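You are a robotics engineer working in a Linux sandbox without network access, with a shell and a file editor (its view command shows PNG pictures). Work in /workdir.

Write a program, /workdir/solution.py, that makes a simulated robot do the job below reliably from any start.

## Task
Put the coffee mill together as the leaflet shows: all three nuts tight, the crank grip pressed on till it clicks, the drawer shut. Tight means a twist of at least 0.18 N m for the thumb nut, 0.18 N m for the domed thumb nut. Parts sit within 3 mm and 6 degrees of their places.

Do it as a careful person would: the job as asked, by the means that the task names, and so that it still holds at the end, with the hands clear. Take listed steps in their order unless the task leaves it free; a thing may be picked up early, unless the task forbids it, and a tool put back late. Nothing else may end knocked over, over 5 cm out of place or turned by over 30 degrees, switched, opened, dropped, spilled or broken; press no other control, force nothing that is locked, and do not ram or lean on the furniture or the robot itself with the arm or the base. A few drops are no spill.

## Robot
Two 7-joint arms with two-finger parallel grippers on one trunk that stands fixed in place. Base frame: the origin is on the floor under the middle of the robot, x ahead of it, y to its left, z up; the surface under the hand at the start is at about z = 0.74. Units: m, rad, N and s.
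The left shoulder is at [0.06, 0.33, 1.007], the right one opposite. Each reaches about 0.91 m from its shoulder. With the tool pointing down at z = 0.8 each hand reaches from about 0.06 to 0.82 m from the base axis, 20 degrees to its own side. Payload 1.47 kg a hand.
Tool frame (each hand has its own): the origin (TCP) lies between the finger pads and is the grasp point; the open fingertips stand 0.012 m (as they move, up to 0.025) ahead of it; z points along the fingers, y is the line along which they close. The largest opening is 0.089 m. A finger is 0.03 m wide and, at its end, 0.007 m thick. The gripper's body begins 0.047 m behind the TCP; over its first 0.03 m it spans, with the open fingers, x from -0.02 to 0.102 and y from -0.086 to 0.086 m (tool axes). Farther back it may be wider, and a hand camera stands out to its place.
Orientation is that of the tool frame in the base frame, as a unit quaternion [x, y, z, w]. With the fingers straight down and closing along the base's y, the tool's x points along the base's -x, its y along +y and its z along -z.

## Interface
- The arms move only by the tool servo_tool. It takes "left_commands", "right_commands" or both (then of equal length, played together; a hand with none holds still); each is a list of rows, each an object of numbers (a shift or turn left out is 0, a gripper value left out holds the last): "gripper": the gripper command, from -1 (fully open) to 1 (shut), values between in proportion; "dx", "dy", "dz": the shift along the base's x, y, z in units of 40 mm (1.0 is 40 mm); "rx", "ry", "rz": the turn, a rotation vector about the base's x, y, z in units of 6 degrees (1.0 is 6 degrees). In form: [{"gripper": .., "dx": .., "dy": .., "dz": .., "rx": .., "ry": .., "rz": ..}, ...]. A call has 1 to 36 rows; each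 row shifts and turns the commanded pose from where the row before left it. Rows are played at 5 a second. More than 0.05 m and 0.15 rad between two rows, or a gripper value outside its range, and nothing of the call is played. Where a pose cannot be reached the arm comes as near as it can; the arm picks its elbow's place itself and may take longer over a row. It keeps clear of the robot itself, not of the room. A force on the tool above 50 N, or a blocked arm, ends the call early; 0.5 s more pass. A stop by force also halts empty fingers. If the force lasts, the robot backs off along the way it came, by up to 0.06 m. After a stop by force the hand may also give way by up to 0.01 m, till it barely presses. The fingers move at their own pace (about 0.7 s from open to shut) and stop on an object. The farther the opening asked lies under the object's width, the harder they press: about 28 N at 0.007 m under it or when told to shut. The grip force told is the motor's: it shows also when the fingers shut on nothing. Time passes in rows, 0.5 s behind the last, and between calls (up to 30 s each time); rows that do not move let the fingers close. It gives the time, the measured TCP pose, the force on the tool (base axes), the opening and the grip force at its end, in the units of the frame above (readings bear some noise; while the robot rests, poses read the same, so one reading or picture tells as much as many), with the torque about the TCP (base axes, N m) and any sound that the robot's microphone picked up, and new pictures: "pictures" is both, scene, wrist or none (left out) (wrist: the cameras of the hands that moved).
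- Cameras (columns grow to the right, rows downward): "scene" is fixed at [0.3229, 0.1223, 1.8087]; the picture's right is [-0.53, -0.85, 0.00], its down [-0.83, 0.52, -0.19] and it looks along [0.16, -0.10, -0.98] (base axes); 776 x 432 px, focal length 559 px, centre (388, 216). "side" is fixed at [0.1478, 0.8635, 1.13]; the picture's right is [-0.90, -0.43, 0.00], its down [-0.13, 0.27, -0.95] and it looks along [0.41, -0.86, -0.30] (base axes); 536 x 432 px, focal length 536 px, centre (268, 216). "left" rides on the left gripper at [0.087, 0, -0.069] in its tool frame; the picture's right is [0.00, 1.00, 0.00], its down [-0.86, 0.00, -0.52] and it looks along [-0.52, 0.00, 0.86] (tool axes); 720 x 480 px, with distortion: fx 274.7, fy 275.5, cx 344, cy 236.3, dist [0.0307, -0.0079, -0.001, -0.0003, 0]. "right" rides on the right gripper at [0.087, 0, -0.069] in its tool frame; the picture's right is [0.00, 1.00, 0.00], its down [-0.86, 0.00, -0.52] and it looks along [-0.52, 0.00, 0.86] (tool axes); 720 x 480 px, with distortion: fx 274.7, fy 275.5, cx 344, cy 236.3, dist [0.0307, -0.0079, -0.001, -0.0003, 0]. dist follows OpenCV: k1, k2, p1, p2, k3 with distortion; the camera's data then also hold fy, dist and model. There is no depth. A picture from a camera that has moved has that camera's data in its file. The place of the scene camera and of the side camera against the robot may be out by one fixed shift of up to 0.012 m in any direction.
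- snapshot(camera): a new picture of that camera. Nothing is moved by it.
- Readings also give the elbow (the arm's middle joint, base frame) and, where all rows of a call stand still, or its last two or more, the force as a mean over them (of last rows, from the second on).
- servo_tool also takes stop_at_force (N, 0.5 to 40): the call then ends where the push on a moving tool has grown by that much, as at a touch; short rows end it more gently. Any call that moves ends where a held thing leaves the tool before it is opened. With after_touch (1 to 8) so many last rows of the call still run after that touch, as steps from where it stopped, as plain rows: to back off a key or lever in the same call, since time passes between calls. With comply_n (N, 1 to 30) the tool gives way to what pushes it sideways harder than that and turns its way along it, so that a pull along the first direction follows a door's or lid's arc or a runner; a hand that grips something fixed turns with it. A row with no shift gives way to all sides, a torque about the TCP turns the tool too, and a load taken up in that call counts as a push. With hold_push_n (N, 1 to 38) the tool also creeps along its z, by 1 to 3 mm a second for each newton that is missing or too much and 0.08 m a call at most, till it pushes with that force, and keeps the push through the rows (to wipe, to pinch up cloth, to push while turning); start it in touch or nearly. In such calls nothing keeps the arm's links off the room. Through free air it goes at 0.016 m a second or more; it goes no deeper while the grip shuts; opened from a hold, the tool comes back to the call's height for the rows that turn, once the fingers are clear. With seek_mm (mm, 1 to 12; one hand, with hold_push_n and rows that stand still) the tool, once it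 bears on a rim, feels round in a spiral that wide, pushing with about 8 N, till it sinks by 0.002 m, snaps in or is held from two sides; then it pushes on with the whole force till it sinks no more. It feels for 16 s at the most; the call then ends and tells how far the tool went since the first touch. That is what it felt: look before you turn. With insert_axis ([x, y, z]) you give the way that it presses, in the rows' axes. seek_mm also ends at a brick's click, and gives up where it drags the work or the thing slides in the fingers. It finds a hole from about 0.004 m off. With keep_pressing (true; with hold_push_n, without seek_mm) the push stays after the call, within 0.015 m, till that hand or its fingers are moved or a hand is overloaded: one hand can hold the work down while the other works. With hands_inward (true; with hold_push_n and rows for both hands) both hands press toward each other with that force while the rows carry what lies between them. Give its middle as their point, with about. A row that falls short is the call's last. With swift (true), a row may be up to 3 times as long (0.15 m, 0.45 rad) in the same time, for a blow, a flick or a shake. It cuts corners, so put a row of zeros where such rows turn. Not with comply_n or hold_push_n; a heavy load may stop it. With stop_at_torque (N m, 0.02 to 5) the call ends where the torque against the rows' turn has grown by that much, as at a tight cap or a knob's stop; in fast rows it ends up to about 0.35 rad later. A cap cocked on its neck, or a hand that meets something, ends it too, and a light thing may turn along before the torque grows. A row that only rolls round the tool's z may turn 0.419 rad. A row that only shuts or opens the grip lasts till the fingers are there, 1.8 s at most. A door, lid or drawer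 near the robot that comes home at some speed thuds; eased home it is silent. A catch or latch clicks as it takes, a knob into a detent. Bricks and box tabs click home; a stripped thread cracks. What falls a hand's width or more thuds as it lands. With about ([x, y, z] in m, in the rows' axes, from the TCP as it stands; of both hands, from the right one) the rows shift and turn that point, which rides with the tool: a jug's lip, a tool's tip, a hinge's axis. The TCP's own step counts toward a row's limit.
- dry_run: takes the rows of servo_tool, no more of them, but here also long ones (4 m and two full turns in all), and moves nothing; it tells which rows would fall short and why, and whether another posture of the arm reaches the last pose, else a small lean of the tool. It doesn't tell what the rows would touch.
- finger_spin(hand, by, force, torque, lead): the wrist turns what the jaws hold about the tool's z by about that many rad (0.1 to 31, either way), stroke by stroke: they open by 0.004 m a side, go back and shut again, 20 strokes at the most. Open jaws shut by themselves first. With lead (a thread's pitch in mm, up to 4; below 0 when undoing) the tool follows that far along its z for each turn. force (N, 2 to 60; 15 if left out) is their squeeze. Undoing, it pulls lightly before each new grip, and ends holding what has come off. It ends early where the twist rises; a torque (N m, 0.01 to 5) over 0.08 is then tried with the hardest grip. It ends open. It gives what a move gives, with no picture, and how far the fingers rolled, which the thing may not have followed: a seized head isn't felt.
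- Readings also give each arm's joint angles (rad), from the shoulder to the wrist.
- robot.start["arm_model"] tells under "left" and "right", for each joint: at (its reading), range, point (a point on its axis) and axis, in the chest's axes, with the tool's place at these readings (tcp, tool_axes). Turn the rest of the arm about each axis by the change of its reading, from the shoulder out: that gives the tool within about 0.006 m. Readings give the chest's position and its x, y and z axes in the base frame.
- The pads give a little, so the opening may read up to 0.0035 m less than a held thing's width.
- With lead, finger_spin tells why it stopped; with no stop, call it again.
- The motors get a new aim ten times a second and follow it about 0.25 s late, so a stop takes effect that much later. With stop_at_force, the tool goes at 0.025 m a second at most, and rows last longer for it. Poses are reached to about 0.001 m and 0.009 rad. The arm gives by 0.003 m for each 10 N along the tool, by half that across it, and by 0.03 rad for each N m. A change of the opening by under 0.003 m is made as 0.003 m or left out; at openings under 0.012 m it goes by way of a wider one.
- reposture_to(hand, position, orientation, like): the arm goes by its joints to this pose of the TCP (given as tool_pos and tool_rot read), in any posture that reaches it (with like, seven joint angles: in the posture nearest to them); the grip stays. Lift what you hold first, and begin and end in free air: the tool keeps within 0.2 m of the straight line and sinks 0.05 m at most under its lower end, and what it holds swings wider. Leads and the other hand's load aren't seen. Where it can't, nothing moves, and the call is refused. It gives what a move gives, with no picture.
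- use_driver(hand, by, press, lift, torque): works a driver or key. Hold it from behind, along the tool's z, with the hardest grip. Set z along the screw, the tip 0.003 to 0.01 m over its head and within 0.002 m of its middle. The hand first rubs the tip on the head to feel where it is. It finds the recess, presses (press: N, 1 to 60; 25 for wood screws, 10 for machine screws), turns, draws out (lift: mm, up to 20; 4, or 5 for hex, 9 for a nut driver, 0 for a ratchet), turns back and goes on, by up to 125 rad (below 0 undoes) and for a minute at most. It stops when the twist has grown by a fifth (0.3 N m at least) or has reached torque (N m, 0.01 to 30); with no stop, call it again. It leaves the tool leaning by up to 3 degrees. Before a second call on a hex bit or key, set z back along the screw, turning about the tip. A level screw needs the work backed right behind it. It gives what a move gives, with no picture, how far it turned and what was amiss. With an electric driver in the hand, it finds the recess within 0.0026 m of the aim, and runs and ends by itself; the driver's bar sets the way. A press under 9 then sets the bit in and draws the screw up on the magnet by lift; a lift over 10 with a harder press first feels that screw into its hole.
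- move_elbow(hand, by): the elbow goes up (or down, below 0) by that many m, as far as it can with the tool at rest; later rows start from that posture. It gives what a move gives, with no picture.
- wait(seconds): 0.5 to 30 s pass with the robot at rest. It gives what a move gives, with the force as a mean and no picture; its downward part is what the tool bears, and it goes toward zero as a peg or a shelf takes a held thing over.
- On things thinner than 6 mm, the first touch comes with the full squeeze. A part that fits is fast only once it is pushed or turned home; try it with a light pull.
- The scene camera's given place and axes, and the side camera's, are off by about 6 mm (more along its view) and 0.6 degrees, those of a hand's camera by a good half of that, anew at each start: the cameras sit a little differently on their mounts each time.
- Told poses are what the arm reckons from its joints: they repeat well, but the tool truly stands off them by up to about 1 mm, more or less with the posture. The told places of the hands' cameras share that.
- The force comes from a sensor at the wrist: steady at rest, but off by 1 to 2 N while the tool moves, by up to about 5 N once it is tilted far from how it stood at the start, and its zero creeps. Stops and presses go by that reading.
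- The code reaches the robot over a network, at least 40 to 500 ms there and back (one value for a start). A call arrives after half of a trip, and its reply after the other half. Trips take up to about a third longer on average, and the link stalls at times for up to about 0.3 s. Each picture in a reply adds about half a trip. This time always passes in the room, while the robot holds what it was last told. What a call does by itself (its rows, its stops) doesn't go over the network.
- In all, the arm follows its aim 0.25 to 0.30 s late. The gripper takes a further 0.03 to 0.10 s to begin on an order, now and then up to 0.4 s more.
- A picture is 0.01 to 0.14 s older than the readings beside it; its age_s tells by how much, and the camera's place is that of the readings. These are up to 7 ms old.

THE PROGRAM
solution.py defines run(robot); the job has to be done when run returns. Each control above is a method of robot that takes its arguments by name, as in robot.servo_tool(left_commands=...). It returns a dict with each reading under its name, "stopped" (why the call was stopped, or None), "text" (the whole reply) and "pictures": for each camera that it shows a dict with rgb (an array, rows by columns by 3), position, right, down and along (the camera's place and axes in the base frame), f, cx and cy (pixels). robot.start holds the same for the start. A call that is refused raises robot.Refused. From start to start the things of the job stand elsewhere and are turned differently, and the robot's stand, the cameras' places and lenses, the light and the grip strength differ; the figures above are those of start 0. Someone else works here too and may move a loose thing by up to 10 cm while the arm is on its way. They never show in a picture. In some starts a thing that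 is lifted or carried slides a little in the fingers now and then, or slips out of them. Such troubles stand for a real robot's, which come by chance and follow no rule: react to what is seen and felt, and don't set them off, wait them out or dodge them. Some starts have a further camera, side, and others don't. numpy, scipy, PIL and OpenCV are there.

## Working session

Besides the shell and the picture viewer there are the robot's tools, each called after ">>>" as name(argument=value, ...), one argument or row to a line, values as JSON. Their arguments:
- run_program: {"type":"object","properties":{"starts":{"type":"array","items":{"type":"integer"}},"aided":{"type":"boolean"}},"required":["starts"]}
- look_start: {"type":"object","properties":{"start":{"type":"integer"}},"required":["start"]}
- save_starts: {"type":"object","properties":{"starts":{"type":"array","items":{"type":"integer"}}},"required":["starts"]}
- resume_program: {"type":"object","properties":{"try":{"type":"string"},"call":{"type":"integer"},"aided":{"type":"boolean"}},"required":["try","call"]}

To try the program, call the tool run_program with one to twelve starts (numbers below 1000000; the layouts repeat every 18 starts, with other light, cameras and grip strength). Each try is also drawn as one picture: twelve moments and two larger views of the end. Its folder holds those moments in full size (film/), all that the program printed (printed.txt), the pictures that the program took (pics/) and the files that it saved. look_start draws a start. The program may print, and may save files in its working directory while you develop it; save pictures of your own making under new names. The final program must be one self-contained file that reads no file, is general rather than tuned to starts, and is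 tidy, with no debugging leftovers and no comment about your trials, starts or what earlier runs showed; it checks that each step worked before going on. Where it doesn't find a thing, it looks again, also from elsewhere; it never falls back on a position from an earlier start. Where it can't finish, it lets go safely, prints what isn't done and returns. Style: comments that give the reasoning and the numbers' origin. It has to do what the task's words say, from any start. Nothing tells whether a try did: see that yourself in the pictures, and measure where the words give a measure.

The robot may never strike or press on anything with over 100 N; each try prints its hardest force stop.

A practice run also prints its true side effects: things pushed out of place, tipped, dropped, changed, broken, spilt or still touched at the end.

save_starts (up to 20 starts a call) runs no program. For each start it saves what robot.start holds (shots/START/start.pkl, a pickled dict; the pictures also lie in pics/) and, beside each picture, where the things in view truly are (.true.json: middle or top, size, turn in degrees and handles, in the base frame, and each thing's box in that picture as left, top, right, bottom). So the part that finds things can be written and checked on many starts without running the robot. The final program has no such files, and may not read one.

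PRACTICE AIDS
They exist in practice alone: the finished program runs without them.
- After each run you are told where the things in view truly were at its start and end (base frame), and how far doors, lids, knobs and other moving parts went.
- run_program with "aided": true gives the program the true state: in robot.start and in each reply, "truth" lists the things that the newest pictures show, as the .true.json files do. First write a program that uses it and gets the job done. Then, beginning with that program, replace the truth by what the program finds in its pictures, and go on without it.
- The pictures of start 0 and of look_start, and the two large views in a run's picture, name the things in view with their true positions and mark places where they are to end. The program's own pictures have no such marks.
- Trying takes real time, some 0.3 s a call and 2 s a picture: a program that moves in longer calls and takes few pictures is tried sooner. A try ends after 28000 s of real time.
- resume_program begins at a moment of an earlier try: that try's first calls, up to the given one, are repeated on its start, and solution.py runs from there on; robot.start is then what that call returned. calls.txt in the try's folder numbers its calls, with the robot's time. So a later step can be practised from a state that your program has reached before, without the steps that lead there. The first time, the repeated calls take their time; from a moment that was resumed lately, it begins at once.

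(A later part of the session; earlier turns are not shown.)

```bash
cd /workdir; cat src/e_arm.py src/f_plan.py
```

```text
# ---------------------------------------------------------------- the arms

class Trouble(Exception):
    """A step didn't go as it should; the message says how."""


DOWN = turn(Y, 180 * DEG)                   # the tool straight down, its camera towards the robot
SHOULDER = np.array([0.06, 0.33, 1.007])    # the left one
# From robot.start["arm_model"]: the two long links, the angle between the forearm's link and its
# axis, and where the wrist's centre lies from the TCP.
UPPER_ARM, FOREARM, KINK, WRIST_BACK, WRIST_ASIDE = 0.2977, 0.3512, 12.75 * DEG, 0.247, 0.076
ROW_UNITS = np.repeat([40 * MM, 6 * DEG], 3)


def pointing(around, tilt=0.0):
    """The tool turned about the vertical, with its camera's side raised by the tilt."""
    return turn(Z, around) @ turn(Y, tilt) @ DOWN


def swing(tool):
    """The tool's lean from straight down, as a rotation vector."""
    axis = np.cross(-Z, tool[:3, 2])
    return unit(axis) * math.atan2(norm(axis), -tool[2, 2])


def yaw(tools):
    """The tool's turn about the vertical, leaving its swing aside."""
    return np.arctan2(-tools[..., 1, 0] - tools[..., 0, 1], tools[..., 1, 1] - tools[..., 0, 0])


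class Posture:
    """How an arm stands, elbow up, for each of some tool poses."""

    def __init__(self, shoulder, tools):
        x, _, z, tcp = np.moveaxis(tools[..., :3, :], -1, 0)
        hinge = unit(np.cross(Z, tcp - WRIST_BACK * z - shoulder))
        for _ in range(4):      # the wrist's place and its hinge depend on each other
            aside = unit(np.cross(z, hinge))
            self.wrist = tcp - WRIST_BACK * z - WRIST_ASIDE * aside
            span, line = norm(self.wrist - shoulder), unit(self.wrist - shoulder)
            level = unit(np.cross(Z, line))
            dip = KINK + np.arccos(((span ** 2 + FOREARM ** 2 - UPPER_ARM ** 2) / (2 * span * FOREARM)).clip(-1, 1))
            self.forearm = line * np.cos(dip)[..., None] + np.cross(level, line) * np.sin(dip)[..., None]
            hinge = np.cross(self.forearm, z)
            hinge = unit(hinge * np.sign(dot(hinge, level))[..., None] + 0.1 * level)
        self.slack = UPPER_ARM + FOREARM - span
        self.bearing = np.arctan2(*(tcp - shoulder)[..., 1::-1].T).T
        self.spin = wrap(yaw(tools) - self.bearing + 180 * DEG)     # 0 with the camera on the far side
        self.roll = np.arccos(dot(hinge, level).clip(-1, 1))                                    # joint 5
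        self.bend = np.arctan2(dot(np.cross(self.forearm, z), hinge), dot(self.forearm, z))     # joint 6
        self.twist = np.arctan2(dot(np.cross(aside, x), z), dot(aside, x))                      # joint 7


class Arm:
    """One arm with its gripper and its camera, and what it read last."""

    def __init__(self, robot, name):
        self.robot, self.name, self.side = robot, name, 1 if name == "left" else -1
        self.shoulder = SHOULDER * (1, self.side, 1)
        self.home = shift(0.34, 0.44 * self.side, 1.04) @ pointing(110 * DEG * self.side)
        self.eye, self.bias, self.heard = Eye(), np.zeros(3), ""
        self.part = self.grasp = None       # what it holds, and the tool's pose in that part's frame
        self.taken = self.source = None     # that grasp as it was at first, and where the part lay
        self.read(robot.start)

    def ask(self, control, **arguments):
        try:
            return getattr(self.robot, control)(**arguments)
        except self.robot.Refused as refusal:
            raise Trouble(f"{control} was refused: {refusal}") from refusal

    def read(self, reply):
        place, quaternion, self.force, self.torque, self.joints, self.width = (
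            np.array(reply[f"{self.name}_{key}"])[()]
            for key in ("tool_pos", "tool_rot", "wrist_force", "ft_torque", "joint angles", "gripper_width"))
        self.tool = shift(place + self.bias) @ turn(Rotation.from_quat(quaternion).as_rotvec())
        self.heard += str(reply.get("heard") or "")
        if self.part:
            self.hold(self.part, self.grasp)

    def hold(self, part, grasp):
        self.part, self.grasp = part, grasp
        part.move(self.tool @ inverse(grasp))

    def look(self):
        view = View(self.ask("snapshot", camera=self.name)["pictures"][self.name], self.eye, self.width)
        # The told TCP strays from the told camera by about a millimetre; things are placed by the camera.
        stray = (view.told @ inverse(CAMERA))[:3, 3] - self.tool[:3, 3]
        self.bias, self.tool = self.bias + stray, shift(stray) @ self.tool
        return view

    def check_hold(self):
        """Looks how the part sits in the fingers by now, and gives that picture."""
        view = self.look()
        if not self.holds(self.part.kind):
            raise Trouble(f"the {self.part.kind} has slipped out")
        self.hold(self.part, fit_held(self.part, self.taken, self.grasp, view)[1])
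        return view

    def rows(self, steps, widths=None):
        """The rows for some steps of the tool, with one opening of the fingers for all or with one for each."""
        rows = [dict(zip(("dx", "dy", "dz", "rx", "ry", "rz"), (step / ROW_UNITS).tolist())) for step in steps]
        if widths is not None:
            for row, width in zip(rows, np.broadcast_to(widths, len(rows)).tolist()):
                row["gripper"] = max(1 - width / 0.0445, -1)
        return rows

    def steps(self, poses):
        return [difference(b, a) for a, b in zip([self.tool, *poses], poses)]

    def reaches(self, poses):
        """Whether the robot itself finds that the tool can go through the poses."""
        rows = self.rows(self.steps(poses[::-(len(poses) // 36 + 1)][::-1]))
        return not any("short" in key for key in self.ask("dry_run", **{f"{self.name}_commands": rows}))

    def send(self, steps, width=None, **options):
        """Shifts and turns the tool by the steps, one a row. True if a stop that was asked for ended it."""
        rows = self.rows(steps, width)
        for first in range(0, len(rows), 36):
            reply = self.ask("servo_tool", **{f"{self.name}_commands": rows[first:first + 36]}, **options)
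            self.read(reply)
            if reply["stopped"] and "asked" not in reply["stopped"] and "seek_mm" not in options:
                raise Trouble(reply["stopped"])
            if any("out of reach" in key for key in reply):
                raise Trouble(f"the {self.name} arm can't reach there")
            if reply["stopped"]:
                return True
        return False

    def play(self, poses, width=None, **options):
        return self.send(self.steps(poses), width, **options)

    def path(self, start, goal, step, unwind=False):
        """Poses on the straight way, a row apart.

        Joint 7 ends 5 degrees short of a half turn to either side; with unwind the tool turns
        the way round that keeps off that gap.
        """
        way, sway, spin = goal[:3, 3] - start[:3, 3], swing(goal) - swing(start), wrap(yaw(goal) - yaw(start))
        if unwind:
            first, last = Posture(self.shoulder, start), Posture(self.shoulder, goal)
            spin = last.bearing - first.bearing + last.spin - first.spin
        count = int(max(norm(way) / step, (abs(spin) + norm(sway)) / 0.14)) + 1
        return [shift(start[:3, 3] + share * way) @ turn(swing(start) + share * sway) @ pointing(yaw(start) + share * spin)
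                for share in np.arange(1, count + 1) / count]

    def move(self, goal, width=None, step=25 * MM, **options):
        return self.play(self.path(self.tool, goal, step), width, **options)

    def rise(self, height):
        self.move(raised(self.tool, height), step=min(height / 4, 15 * MM))

    def feel(self, goal, force=4, step=4 * MM):
        """Moves slowly till it touches something: the reading is off by up to 2 N on the way."""
        return self.move(goal, step=step, stop_at_force=force)

    def settle(self, goal):
        """The joints move in steps of about a millimetre at the tool, so this takes a few goes."""
        for _ in range(4):
            if norm(difference(goal, self.tool) * (1, 1, 0.3, 0.08, 0.08, 0.08)) < 0.6 * MM:
                return
            self.move(goal, step=10 * MM)

    def lower(self, goal, beyond=0.0, step=5 * MM):
        """Centres the tool over the goal and feels down to it, or a bit beyond. Gives the height that is left."""
        self.settle(raised(goal, max(self.tool[2, 3] - goal[2, 3], 0)))
        self.feel(raised(goal, -beyond), step=step)
        return self.tool[2, 3] - goal[2, 3]

    def unwind(self):
        """Brings elbow and wrist back to the posture that the plans reckon with."""
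        if max(abs(self.joints[2]), abs(self.joints[4])) > 0.3:
            # Joints 2, 4 and 6 as they stand at home with the elbow straight up.
            like = [-0.37, -0.62, 0, 2.38, 0, 1.38, -1.6]
            self.read(self.ask("reposture_to", hand=self.name, position=self.home[:3, 3].tolist(), like=like,
                               orientation=Rotation.from_matrix(self.home[:3, :3]).as_quat().tolist()))

    def grip(self, width):
        self.send([np.zeros(6)], width)

    def let_go(self, width):
        self.part = None
        self.grip(width)

    def holds(self, kind):
        """Whether the fingers stand at the part's width; the pads give by up to 3.5 mm."""
        width = HOLDS[kind][0] * MM
        return max(width - 4 * MM, 1.5 * MM) < self.width < width + 3 * MM


# ---------------------------------------------------------------- planning
# Every part is taken and placed from straight above, so a map of heights tells what the hand would hit.

class Relief:
    """The heights of the things on the table, each widened by several margins."""

    CELL, CORNER, SIZE = 1.5 * MM, np.array([0.05, -0.75]), np.array([740, 1070])
    MARGINS = np.array([1.5, 3, 4.5, 6, 9, 21, 60]) * MM
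    NEAR, WIDE, ARM = 4, 5, 6       # the margins for hovering, for travelling and for the forearm

    def __init__(self, clouds):
        heights = np.full(self.SIZE, TABLE, np.float32)
        for points in clouds:
            np.maximum.at(heights, self.index(points), points[:, 2].astype(np.float32))
        self.layers = np.dstack([
            cv2.dilate(heights, cv2.getStructuringElement(cv2.MORPH_ELLIPSE if size < 20 else cv2.MORPH_RECT, (size, size)))
            for size in 2 * np.rint(self.MARGINS / self.CELL).astype(int) + 1])

    def index(self, points):
        cells = ((points[..., :2] - self.CORNER) / self.CELL + 0.5).astype(int).clip(0, self.SIZE - 1)
        return cells[..., 0], cells[..., 1]

    def heights(self, points, layer=0):
        return self.layers[(*self.index(points), layer)]

    def gap(self, points, layer):
        """How far the lowest of each set of points is above a layer."""
        return (points[..., 2] - self.heights(points, layer)).min(-1)

    def clearance(self, points):
        """How far each set of points keeps from everything; heights are known twice as well as places."""
        gaps = (points[..., 2:] - self.layers[self.index(points)]).min(-2)
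        return np.minimum(self.MARGINS, 2 * gaps).max(-1)


def spread_over(corners, pitch):
    """Points on the faces of a block with those eight corners."""
    block = np.reshape(corners, (2, 2, 2, 3))
    counts = [int(norm(np.diff(block, axis=axis)).max() / pitch) + 2 for axis in range(3)]
    shares = grid(*(np.linspace(0, 1, count) for count in counts)).reshape(-1, 3)
    shares = shares[((shares == 0) | (shares == 1)).any(1)]
    return np.einsum("ni,nj,nk,ijkc->nc", *(np.c_[1 - share, share] for share in shares.T), block)


@functools.cache
def hand_points(opening, width):
    """The hand's surface in the tool frame, at an opening, with the tips as far ahead as at the width."""
    ahead = (finger_reach(width) - finger_reach(opening)) * Z
    pieces = finger_corners(opening)
    tips = [spread_over(piece[:8] + ahead, 5 * MM) for piece in pieces[:2]]
    links = [spread_over(corners, 8 * MM) for piece in pieces for corners in (piece[:8], piece[4:])]
    palm, bracket, camera = (spread_over(grid(*spans), 9 * MM) for spans in (
        ((-0.02, 0.032), (-0.055, 0.055), (-0.047, -0.08)), ((0.04, 0.058), (-0.024, 0.024), (-0.06, -0.07)),
        ((0.066, 0.106), (-0.024, 0.024), (-0.056, -0.11))))
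    angles, backs = grid(np.arange(0, 360, 15) * DEG, np.arange(0.08, 0.19, 0.015)).reshape(-1, 2).T
    flange = np.c_[0.046 * np.cos(angles), 0.046 * np.sin(angles), -backs]
    points = np.vstack([*tips, *links, palm, bracket, camera, flange])
    return points[np.argsort(-points[:, 2])].astype(np.float32)


def placed(poses, points):
    """The points carried by each of many poses."""
    return points @ np.swapaxes(poses[..., :3, :3], -1, -2) + poses[..., None, :3, 3]


def forearm_gap(arm, tools, relief):
    """How far the wrist and the forearm, 0.055 m in radius, stay above the things."""
    stand = Posture(arm.shoulder, tools)
    spine = [stand.wrist - back * stand.forearm for back in (0, 0.06, 0.12, 0.18)]
    return relief.gap(np.stack([*spine, tools[..., :3, 3] - 0.22 * tools[..., :3, 2]], -2), relief.ARM) - 0.055


def strain(arm, tools, spare=0.0):
    """How awkward each tool pose is for the arm: about 1 if easy, endless if out of its range."""
    stand = Posture(arm.shoulder, tools)
    slack = np.minimum(stand.slack, Posture(arm.shoulder, raised(tools, 0.08)).slack)
    twist, tilt = np.maximum(np.abs(stand.twist), np.abs(stand.spin)) + spare, np.arccos(-tools[..., 2, 2].clip(-1, 1))
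    cost = (0.02 / slack.clip(1e-4)) ** 2 + (twist / (150 * DEG)) ** 8 + (tilt / (40 * DEG)) ** 2 \
        + (stand.roll / (60 * DEG)) ** 2
    # Bent by over 120 degrees the camera comes near the forearm; joint 6 ends at -95 degrees.
    able = (slack > 0.008) & (twist < 162 * DEG) & (tilt < 85 * DEG) & (np.abs(stand.bend - 20 * DEG) < 100 * DEG)
    return np.where(able, cost, np.inf)


def crowding(clearance):
    """The cost of a tight spot. Places are good to about a millimetre."""
    return np.where(clearance > 2 * MM, (6 * MM / clearance.clip(MM)) ** 2, np.inf)


def hand_clearance(arm, tools, relief, opening, width):
    """The clearance of the hand at each tool pose. The tips come first, as they rule most poses out."""
    points = hand_points(opening, width)
    clearance = np.where(forearm_gap(arm, tools, relief) > 5 * MM, relief.clearance(placed(tools, points[:60])), 0)
    hopeful = np.flatnonzero(clearance > 2 * MM)
    for some in np.array_split(hopeful, len(hopeful) // 100 + 1):
        clearance[some] = relief.clearance(placed(tools[some].astype(np.float32), points))
    return clearance


# Where the pads take each kind: its width there and places of (x, y, z, headings of the closing line).
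# The body is held between its bore and a side, the drawer by a wall; lengths in mm.
ROUND = range(0, 360, 30)
HOLDS = {
    "spindle": (9.2, [(0, 0, 75, [0]), (0, 0, 55, [0])]), "ring": (49.6, [(0, 0, 17, [0])]),
    "nut": (25, [(0, 0, 10, [0]), (0, 0, 7, [0])]), "washer": (38, [(0, 0, 4.5, [0]), (0, 0, 6, [0])]),
    "bush": (17.6, [(0, 0, 6, [0])]), "dome": (24.8, [(0, 0, 10, [0])]), "grip": (30, [(0, 0, 21, [0])]),
    "hopper": (21.6, [(0, 0, 43, [0, 180])]), "crank": (21.6, [(0, 0, 11, ROUND)]),
    "body": (47, [place for off in (-44.7, 44.7) for place in ((off, 0, 82, [90, 270]), (0, off, 82, [0, 180]))]),
    "drawer": (3.2, [(side * 41.6, y, 32, [90, 270]) for side in (-1, 1) for y in (-25, 10)] + [(0, 64.9, 32, [0, 180])]),
}
PLAY = (3.5 * MM, 7 * MM)       # how far each finger may stand off the part before and after it is held


class Grasps:
    """Ways to hold a part: tool poses in its frame, their costs, and how far the open hand keeps from it."""

    def __init__(self, part, only=None):
        width, places = HOLDS[part.kind]
        self.width = width * MM
        self.openings = np.array([round(max(self.width + 2 * play, 0.013), 4) for play in PLAY])
        # The part lies so far in from the fingertips and so far off the pads' middle.
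        ways = [(x, y, z, around, tilt, depth, off) for x, y, z, arounds in places for around in arounds
                for tilt in (range(-165, 181, 15) if part.shape.turned else range(-45, 46, 15))
                for depth in (2.5, 4.5, 7, 10, 14) for off in ((0,) if tilt % 180 == 0 else (-8, 0, 8))]
        self.frames = np.array([shift(x * MM, y * MM, z * MM) @ pointing(around * DEG, tilt * DEG)
                                @ shift(off * MM, 0, depth * MM - finger_reach(self.width))
                                for x, y, z, around, tilt, depth, off in ways] if only is None else [only])
        _, _, height, _, tilt, depth, off = np.array(ways).T
        self.costs = (np.minimum(np.abs(tilt), 90) / 45) ** 2 + (4 / depth) ** 2 + (off / 10) ** 2 \
            + 2 * (height != height[0])         # the first place is the best
        self.own = np.array([part.shape.distance(placed(self.frames, hand_points(opening, self.width))).min(-1)
                             for opening in self.openings])
        if only is not None:
            self.costs, self.own = np.zeros(1), self.own.clip(3 * MM)


def alike(part, pose):
    """The poses that the part can't be told from; a round part starts with its y level."""
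    if part.shape.turned:
        pose = pose @ turn(Z, math.atan2(pose[2, 1], pose[2, 0]))
        poses = [pose @ around for around in headings(15)]
        return poses + [pose @ part.shape.flip for pose in poses if part.kind in ("bush", "washer")]
    return [pose, pose @ turn(Z, 180 * DEG)] if part.kind == "hopper" else [pose]


class Holds:
    """For each arm and each grasp, the best way to have a part at one of some poses, and its cost."""

    def __init__(self, arms, grasps, poses, relief, spare=0.0):
        self.poses, self.openings = poses, grasps.openings
        tools = np.array(poses) @ grasps.frames[:, None]
        self.table = np.full((len(arms), *tools.shape[:2], len(PLAY)), np.inf)
        # A closing line that is far from level would put one finger under the part.
        sound = (np.abs(tools[..., 2, 1]) < 0.45) & (tools[..., 2, 2] < 0) & (grasps.own.max(0) > 2 * MM)[:, None]
        for arm, costs in zip(arms, self.table):
            strains = np.full(sound.shape, np.inf)
            strains[sound] = strain(arm, tools[sound], spare)
            chosen = np.nonzero(strains < np.inf)
            for k, opening in enumerate(grasps.openings):
                clearance = hand_clearance(arm, tools[chosen], relief, opening, grasps.width)
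                costs[(*chosen, k)] = strains[chosen] + crowding(clearance) + 0.3 * crowding(grasps.own[k, chosen[0]])
        self.costs = self.table.min((2, 3))

    def way(self, choice):
        """The part's pose and the hand's opening for a choice of (arm, grasp)."""
        pose, opening = cheapest(self.table[choice])
        return self.poses[pose], self.openings[opening]


def cheapest(costs):
    return np.unravel_index(costs.argmin(), costs.shape)
```

```bash
cd /workdir; cat src/g_bench.py src/h_handle.py
```

```text
# ---------------------------------------------------------------- looking and moving over the table

OPEN = 0.089
# The first look round, for the left hand: the place aimed at, the tool's turn from facing away from the
# shoulder, and its tilt. The right hand's is its mirror image about y = 0.12, the middle of the work.
SURVEY = [(0.66, 0.44, 28, -5), (0.52, 0.40, 95, 10), (0.68, 0.34, 170, 28), (0.44, 0.26, 200, 18),
          (0.56, 0.22, 275, 5), (0.70, 0.24, 332, -22)]
# In the order of the search: a thing that is found hides its place from those that may be taken for it.
FIXTURES = ("leaflet", "big board", "small board")
PARTS = ("hopper", "drawer", "ring", "washer", "nut", "nut", "crank", "spindle", "grip", "dome", "bush")


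def aimed(target, around, tilt, distance):
    """The tool pose that shows the target 6 degrees above the picture's middle, clear of the fingers."""
    tool = pointing(around, tilt)
    return shift(target) @ tool @ shift(-carry(CAMERA @ turn(X, 6 * DEG), distance * Z))


def within(place, radius):
    return norm(MAP[..., :2] - place[:2]) < radius


class Bench:
    """The robot at the table: what it knows of the things there, and how it gets about among them."""

    def __init__(self, robot):
        self.left, self.right = self.arms = [Arm(robot, name) for name in HANDS]
        self.shapes = make_shapes()
        self.mill, self.things, self.views = None, [], []
        self.bare = self.top = self.near = None
        self.setbacks, self.chance = 0, np.random.default_rng(0)

    def whim(self, shape):
        """Noise for costs, so that what has gone wrong is not done again in just the same way."""
        return self.chance.uniform(0, 2 * self.setbacks, shape)

    def others(self, *these):
        return [part for thing in self.things if thing not in these for part in thing.parts if part not in these]

    def relief(self, *without):
        return Relief(carry(part.pose, part.shape.surface) + part.shape.cell / 2 * Z
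                      for part in self.others(*without, self.left.part, self.right.part))

    def route(self, arm, start, goal, relief, load=None):
        """Up, across and down to above the goal, as low as keeps 20 mm from all that is known.

        The load is a held part's surface in the tool frame. An empty hand crosses 70 mm above the
        table at least, which clears any part that has been moved into its way.
        """
        across = np.array([start, *arm.path(start, goal, 40 * MM if load is None else 25 * MM, unwind=True)])
        points = hand_points(OPEN, 0) if load is None else np.vstack([hand_points(0.05, 0), load])
        gaps = np.minimum(relief.gap(placed(across, points), relief.WIDE), forearm_gap(arm, across, relief) + 15 * MM)
        lowest = across[:, 2, 3] + 20 * MM - gaps
        end = raised(goal, max(lowest[-1] - goal[2, 3], 0))
        height = max(lowest.max(), TABLE + 0.095 if load is None else 0)
        across[:, 2, 3] = np.linspace(max(start[2, 3], height), max(goal[2, 3], height), len(across))
        return arm.path(start, across[0], 25 * MM), list(across[1:]), arm.path(across[-1], end, 25 * MM)

    def travel(self, arm, goal, width=None, alone=True):
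        """Takes the tool to the goal, or as near above it as is safe without feeling the way."""
        if alone:
            self.park(self.right if arm is self.left else self.left)
        load = arm.part and carry(inverse(arm.grasp), arm.part.shape.skin)
        rise, across, sink = self.route(arm, arm.tool, goal, self.relief(), load)
        # The arm cuts corners, so it comes to rest after the rise.
        if rise[-1][2, 3] > arm.tool[2, 3] + MM:
            arm.play(rise)
        arm.play(across + [across[-1]] + sink, width)

    def park(self, arm):
        if norm(arm.tool[:3, 3] - arm.home[:3, 3]) > 0.02:
            self.travel(arm, arm.home, None if arm.part else OPEN, alone=False)
            if not arm.part:
                arm.unwind()

    def overview(self):
        """Takes pictures of the whole work from all round; a later round aims at slightly other places."""
        scatter, self.views = 0.04 if self.views else 0, []
        for arm, (x, y, around, tilt) in itertools.product(self.arms, SURVEY):
            if not arm.part:
                target = np.array([x, 0.12 + arm.side * (y - 0.12) + self.chance.uniform(-scatter, scatter), TABLE])
                around = math.atan2(*(target - arm.shoulder)[1::-1]) + arm.side * around * DEG
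                # From 0.33 m up the hand passes over all but the leaflet, which is further back.
                self.travel(arm, aimed(target, around, tilt * DEG, 0.33 / math.cos((25 - tilt) * DEG)), OPEN)
                self.views.append(arm.look())

    def look_round(self, thing, count=3, sides=(), without=None):
        """Close pictures of a thing from different sides, or from the given ones, by the hand that does it best."""
        target, relief = thing.middle, self.relief()
        ways = grid(np.arange(0, 360, 15), (-28, -14, 0, 14), (1, 1.2, 1.45, 1.8)).reshape(-1, 3)
        tools = np.array([aimed(target, around * DEG, tilt * DEG, far * (0.15 + thing.shape.radius))
                          for around, tilt, far in ways])
        rays = target + ((tools @ CAMERA)[:, None, :3, 3] - target) * np.linspace(0.08, 0.8, 30)[:, None]
        hidden = self.relief(thing, without).gap(rays, 1) < 0
        blocked = relief.gap(placed(tools, hand_points(OPEN, 0)[::3]), relief.WIDE) < 20 * MM
        offers = []
        for arm in self.arms:
            # A slanting view tells more of how a thing lies.
            costs = strain(arm, tools) + 4 * ways[:, 2] + ways[:, 1] / 20 + 8 * hidden + self.whim(len(ways))
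            costs[blocked | (forearm_gap(arm, tools, relief) < 10 * MM) | bool(arm.part)] = np.inf
            chosen, total = [], 0 if norm(arm.tool[:3, 3] - arm.home[:3, 3]) > 0.02 else 1
            for side in sides or [None] * count:
                # The camera stands opposite the tool's heading.
                wish = 0 if side is None else (wrap(ways[:, 0] + 180 - side / DEG, 360) / 15) ** 2 + ways[:, 1] / 4
                chosen.append((costs + wish).argmin())
                total += (costs + wish).min()
                costs = costs + 8 * np.exp(-(wrap(ways[:, 0] - ways[chosen[-1], 0], 360) / 60) ** 2)
            offers.append((total, arm, tools[chosen]))
        total, arm, tools = min(offers, key=lambda offer: offer[0])
        if total == np.inf:
            raise Trouble(f"no hand can get a look at the {thing.kind}")
        views, spin = [], Posture(arm.shoulder, arm.tool).spin
        for tool in tools[np.argsort(Posture(arm.shoulder, tools).spin * -np.sign(spin))]:
            self.travel(arm, tool, OPEN)
            views.append(arm.look())
        return views

    def survey(self):
        """Finds everything on the table. The mill's body also shows how each camera sits on its hand."""
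        eyes = [arm.eye for arm in self.arms]
        self.overview()
        for eye in eyes:
            eye.wood = wood_colour([view for view in self.views if view.eye is eye])
        self.bare, self.top = table_maps(self.views)
        # Things beyond the arms' reach can't be parts of the job.
        self.near = self.top & (within(self.left.shoulder, 0.84) | within(self.right.shoulder, 0.84))
        _, body = seek(Thing("body", self.shapes["body"], np.eye(4)), self.views, [], self.near)[0]
        body.move(levelled(body.pose))
        fit([body], self.views, (), (6, 3, 1.5, 1), LEVEL, eyes)
        if match(body, self.views, ()) < LIKELY:
            raise Trouble("the mill's body doesn't show")
        self.mill, self.things = body, [body]
        # From afar the domed nut and the bush look alike, so the one is made sure of before the other is sought.
        for kinds in (PARTS[:1] + FIXTURES + PARTS[1:-1], PARTS[-1:]):
            doubtful = []
            for kind in kinds:
                region = self.near if kind in PARTS else self.top
                score, thing = seek(Thing(kind, self.shapes[kind], body.pose), self.views, self.others(), region)[0]
                thing.move(levelled(thing.pose) if kind in FIXTURES else rested(thing))
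                if kind in PARTS or score > FAINT:
                    self.things.append(thing)
                if kind in PARTS and (score < 0.35 or kind == "dome"):
                    doubtful.append(thing)
            for thing in doubtful:
                self.locate(thing)

    def locate(self, thing):
        """Makes sure from close by how a loose part lies.

        If it isn't there, the search goes on round that place, then in the pictures of the whole
        table, then in new ones.
        """
        leads, tried, wide_searches = [(1, thing.at(thing.pose))], [], 0
        while len(tried) < 12 and (leads or wide_searches < 3):
            if leads:
                thing.move(leads.pop(0)[1].pose)
                tried.append(thing.middle)
                try:
                    views = self.look_round(thing)
                except Trouble:     # a place that no hand can look at is of no use
                    continue
                score, found = search(thing, footing(thing), views, self.others(thing), 24, twins(thing))
                if score > LIKELY:
                    return thing.move(rested(found))
                leads += seek(thing, views, self.others(thing), self.near & within(thing.middle, 0.15))
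            else:
                if wide_searches:
                    self.overview()
                wide_searches += 1
                leads = seek(thing, self.views, self.others(thing), self.near)
            # A place gets a second look only if the match there is good.
            leads = best_first((score, lead) for score, lead in leads if score > FAINT and sum(
                norm(lead.middle - place) < 15 * MM for place in tried) < 1 + (score > LIKELY))[:3]
        raise Trouble(f"the {thing.kind} can't be found")

    def locate_mill(self, views):
        """Fits the mill to the views; if it has been pushed away, finds it again."""
        mill = self.mill
        for attempt in range(3):
            guess, others = mill.at(levelled(mill.pose)), self.others(mill)
            fit([guess], views, others, (3, 1.5, 0.8), LEVEL)
            score = match(guess, views, others)
            if score < LIKELY:
                score, guess = trace(mill, views, others)
            if score > FAINT:
                mill.move(guess.pose)
            if score > LIKELY:
                return views
            if attempt:
                self.overview()
            views = self.views if attempt else self.look_round(mill)
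        raise Trouble("the mill can't be found")

    def orient_mill(self):
        """Finds on which of two sides the body has its slot; from above it looks the same both ways round."""
        body = self.mill
        views = self.locate_mill(self.look_round(body, sides=[heading(body.pose) + side * DEG for side in (90, -90)]))
        body.move(max((body.pose, body.pose @ turn(Z, 180 * DEG)),
                      key=lambda pose: openness(body.at(pose), views, self.others(body))))


# ---------------------------------------------------------------- taking parts up and setting them down

EASY, HARD = 10, 25     # costs of a way to move a part: not worth a detour, and worth clearing a neighbour for


def resting_poses(part, spot):
    """How a part may be set down on a level spot: standing, or on its side to be taken anew."""
    lying = [around @ turn(Y, (101 if part.kind == "spindle" else 90) * DEG) for around in headings(45)]
    standing = [np.eye(4)] if part.shape.turned else headings(45)
    for posture in standing + (lying if part.kind in ("spindle", "nut", "dome", "grip", "bush") else []):
        middle, lowest = carry(posture, part.shape.middle), carry(posture, part.shape.skin)[:, 2].min()
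        yield shift(spot - (middle[0], middle[1], lowest)) @ posture


class Handler(Bench):
    """Moves parts about. It takes whichever hand and grasp suit both ends of the way."""

    def loose(self, kind=None):
        return [thing for thing in self.things if thing.kind in PARTS and kind in (None, thing.kind)]

    def spots(self, part):
        """A few level places with room round them, on the table or a board, handy for both arms."""
        heights, radius = self.relief(part).heights(MAP), part.shape.radius
        size = 2 * int((radius + 6 * MM) / MAP_CELL) + 1
        highest = ndimage.maximum_filter(np.where(self.bare | (heights > TABLE + MM), heights, np.inf), size)
        room, rim = (ndimage.distance_transform_edt(mask) * MAP_CELL - radius
                     for mask in (heights < TABLE + 11 * MM, self.top))
        costs = (0.05 / room.clip(MM)) ** 2 + (0.05 / rim.clip(MM)) ** 4 \
            + (0.15 / norm(MAP - self.mill.middle)) ** 4 + ((MAP[..., 0] - 0.5) / 0.15) ** 4 \
            + sum((norm(MAP[..., :2] - arm.shoulder[:2]) / 0.63) ** 8 for arm in self.arms)
        costs[(highest - ndimage.minimum_filter(heights, size) > 1.5 * MM) | (highest > TABLE + 11 * MM)] = np.inf
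        for _ in range(3):
            if costs.min() < np.inf:
                spot = np.r_[MAP[cheapest(costs)][:2], highest[cheapest(costs)]]
                yield costs.min(), spot
                costs[within(spot, 0.08)] = np.inf

    def choose(self, part, grasps, here, there):
        """The cheapest arm and grasp for taking the part from here to there that the robot can really follow."""
        costs = here.costs + there.costs + grasps.costs + self.whim(here.costs.shape)
        relief = self.relief(part)
        for _ in range(12):
            choice = cheapest(costs)
            if costs[choice] == np.inf:
                break
            arm, frame = self.arms[choice[0]], grasps.frames[choice[1]]
            first, second = here.way(choice)[0] @ frame, there.way(choice)[0] @ frame
            self.park(self.arms[1 - choice[0]])
            poses = sum(self.route(arm, arm.tool, first, relief), []) + [first] * 3 \
                + sum(self.route(arm, first, second, relief, carry(inverse(frame), part.shape.skin)), []) + [second]
            if arm.reaches(poses):
                return choice
            costs[choice[0], norm(grasps.frames[:, :3, 2] - frame[:3, 2]) < 0.01] += 5
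            costs[choice] = np.inf
        raise Trouble(f"no hand can move the {part.kind}")

    def pick(self, part, grasps, here, choice):
        """Takes the part up, after a last look that it is still there. Gives the arm that holds it."""
        arm, frame = self.arms[choice[0]], grasps.frames[choice[1]]
        pose, opening = here.way(choice)
        part.move(pose)
        self.travel(arm, pose @ frame, opening)
        view, guess = arm.look(), part.at(pose)
        fit([guess], [view], self.others(part), (2.5, 1.2), doubt((1.5, 1.5, 0.5), (0.3, 0.3, 1)))
        if match(guess, [view], self.others(part)) < FAINT:
            raise Trouble(f"the {part.kind} is no longer where it was")
        goal = guess.pose @ frame
        if arm.lower(goal) > 4 * MM:
            raise Trouble(f"something is in the way of the fingers at the {part.kind}")
        arm.settle(raised(goal, max(arm.tool[2, 3] - goal[2, 3], 0)))
        arm.grip(0)
        if not arm.holds(part.kind):
            raise Trouble(f"the fingers missed the {part.kind}")
        # Across the pads the part is now centred; along them it stays where it was.
        arm.taken, arm.source = frame @ shift(carry(inverse(goal), arm.tool[:3, 3]) * (1, 0, 1)), guess.pose
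        arm.hold(part, arm.taken)
        arm.rise(16 * MM)
        if not arm.holds(part.kind):
            raise Trouble(f"the {part.kind} has slipped out")
        return arm

    def put(self, arm, pose, opening):
        """Sets the held part down, by touch."""
        part = arm.part
        self.travel(arm, pose @ arm.grasp)
        arm.check_hold()
        if arm.lower(pose @ arm.grasp, 8 * MM, 3 * MM) > 8 * MM:
            raise Trouble(f"something is in the way of the {part.kind}")
        arm.let_go(opening)
        part.move(pose)
        arm.rise(30 * MM)

    def stopover(self, part, grasps, here, there=None):
        """The best place to set the part down on its way from here to there: the cost, and the holds for it."""
        offers, relief = [(np.inf, None)], self.relief(part)
        for cost, spot in self.spots(part):
            for pose in resting_poses(part, spot):
                stop = Holds(self.arms, grasps, alike(part, pose), relief)
                onward = (stop.costs + there.costs + grasps.costs).min() if there else 0
                # A part that is upside down takes two stops, the first on its side.
                if lean(pose) < lean(part.pose) - 45 * DEG:
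                    onward = min(onward, 3 * HARD)
                offers.append((cost + (here.costs + stop.costs + grasps.costs).min() + onward + 3 * lean(pose), stop))
        return min(offers, key=lambda offer: offer[0])

    def carry_over(self, part, grasps, here, there):
        if there is None:
            raise Trouble(f"there is no place to set the {part.kind} down")
        choice = self.choose(part, grasps, here, there)
        self.put(self.pick(part, grasps, here, choice), *there.way(choice))

    def obstacle(self, part, grasps, here):
        """A neighbour that lies on the part or leaves the fingers no room, if there is one."""
        near = [other for other in self.loose() if other is not part
                and norm(other.middle - part.middle) < part.shape.radius + other.shape.radius + 0.05]
        lifted = part.skin + np.array([4, 8, 16, 30])[:, None, None] * MM * Z
        for other in near:
            if other.middle[2] > part.skin[:, 2].min() + 5 * MM and (other.distance(lifted) < -1.5 * MM).sum() > 20:
                return other
        if here.costs.min() > HARD:
            for other in sorted(near, key=lambda other: norm(other.middle - part.middle)):
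                if Holds(self.arms, grasps, here.poses, self.relief(part, other)).costs.min() < HARD / 2:
                    return other
        return None

    def free(self, part):
        """Finds the part and moves aside what hinders it. Gives its grasps and the holds where it lies."""
        grasps = Grasps(part)
        for _ in range(4):
            self.locate(part)
            here = Holds(self.arms, grasps, alike(part, part.pose), self.relief(part))
            other = self.obstacle(part, grasps, here)
            if not other:
                return grasps, here
            self.locate(other)
            ways = Grasps(other)
            start = Holds(self.arms, ways, alike(other, other.pose), self.relief(other))
            self.carry_over(other, ways, start, self.stopover(other, ways, start)[1])
        raise Trouble(f"the {part.kind} can't be got at")

    def fetch(self, part, goal, spare=0.0):
        """Gets the part into a hand that can have it at the goal, by way of the table if need be.

        Gives that arm, the one of the goal's like poses that it is to go to, and the opening for letting go.
        """
        for arm in self.arms:
            if arm.part is part and self.setbacks % 2:      # every other try keeps the hold that it has
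                arm.check_hold()
                there = Holds([arm], Grasps(part, arm.grasp), alike(part, goal), self.relief(), spare)
                if there.costs.min() < HARD:
                    return arm, *there.way((0, 0))
        self.empty_hands()
        for _ in range(5):
            grasps, here = self.free(part)
            there = Holds(self.arms, grasps, alike(part, goal), self.relief(part), spare)
            direct = (here.costs + there.costs + grasps.costs).min()
            detour, stop = self.stopover(part, grasps, here, there) if direct > EASY else (np.inf, None)
            if direct < detour:
                choice = self.choose(part, grasps, here, there)
                return self.pick(part, grasps, here, choice), *there.way(choice)
            self.carry_over(part, grasps, here, stop)
        raise Trouble(f"no hand can bring the {part.kind} to its place")

    def put_aside(self, arm):
        """Sets down what the arm holds, where it came from or on a free spot, as goes best with its grasp."""
        arm.check_hold()
        part, grasps, relief = arm.part, Grasps(arm.part, arm.grasp), self.relief()
        places = [(EASY, arm.source)] + [(cost, pose) for cost, spot in self.spots(part)
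                                         for pose in resting_poses(part, spot)]
        stops = [Holds([arm], grasps, alike(part, pose), relief) for _, pose in places]
        costs = self.whim(len(stops)) + [cost + stop.costs.min() + 3 * lean(pose)
                                         for (cost, pose), stop in zip(places, stops)]
        if costs.min() == np.inf:
            raise Trouble(f"there is no place to set the {part.kind} down")
        self.put(arm, *stops[costs.argmin()].way((0, 0)))

    def empty_hands(self):
        for arm in self.arms:
            if arm.part:
                self.put_aside(arm)

    def back_off(self):
        """Gets both hands clear. A part that is still held stays in its hand."""
        for arm in self.arms:
            if arm.part and not arm.holds(arm.part.kind):
                part, arm.part = arm.part, None
                part.move(raised(part.pose, TABLE - part.skin[:, 2].min()))     # it has fallen
            if not arm.part:
                arm.grip(min(arm.width + 10 * MM, OPEN))
            self.park(arm)

    def persist(self, step, *arguments):
        """Does a step. After a trouble it backs off, finds the mill again and starts the step anew."""
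        for attempt in range(6):
            self.setbacks = attempt
            try:
                if attempt:
                    self.back_off()
                if attempt and self.mill and self.mill not in (self.left.part, self.right.part):
                    self.locate_mill(self.look_round(self.mill))
                return step(*arguments)
            except Trouble as trouble:
                print(f"Trouble: {trouble}")
        raise Trouble("it went wrong six times")

    def finish(self):
        self.back_off()
        self.empty_hands()
        self.back_off()
```

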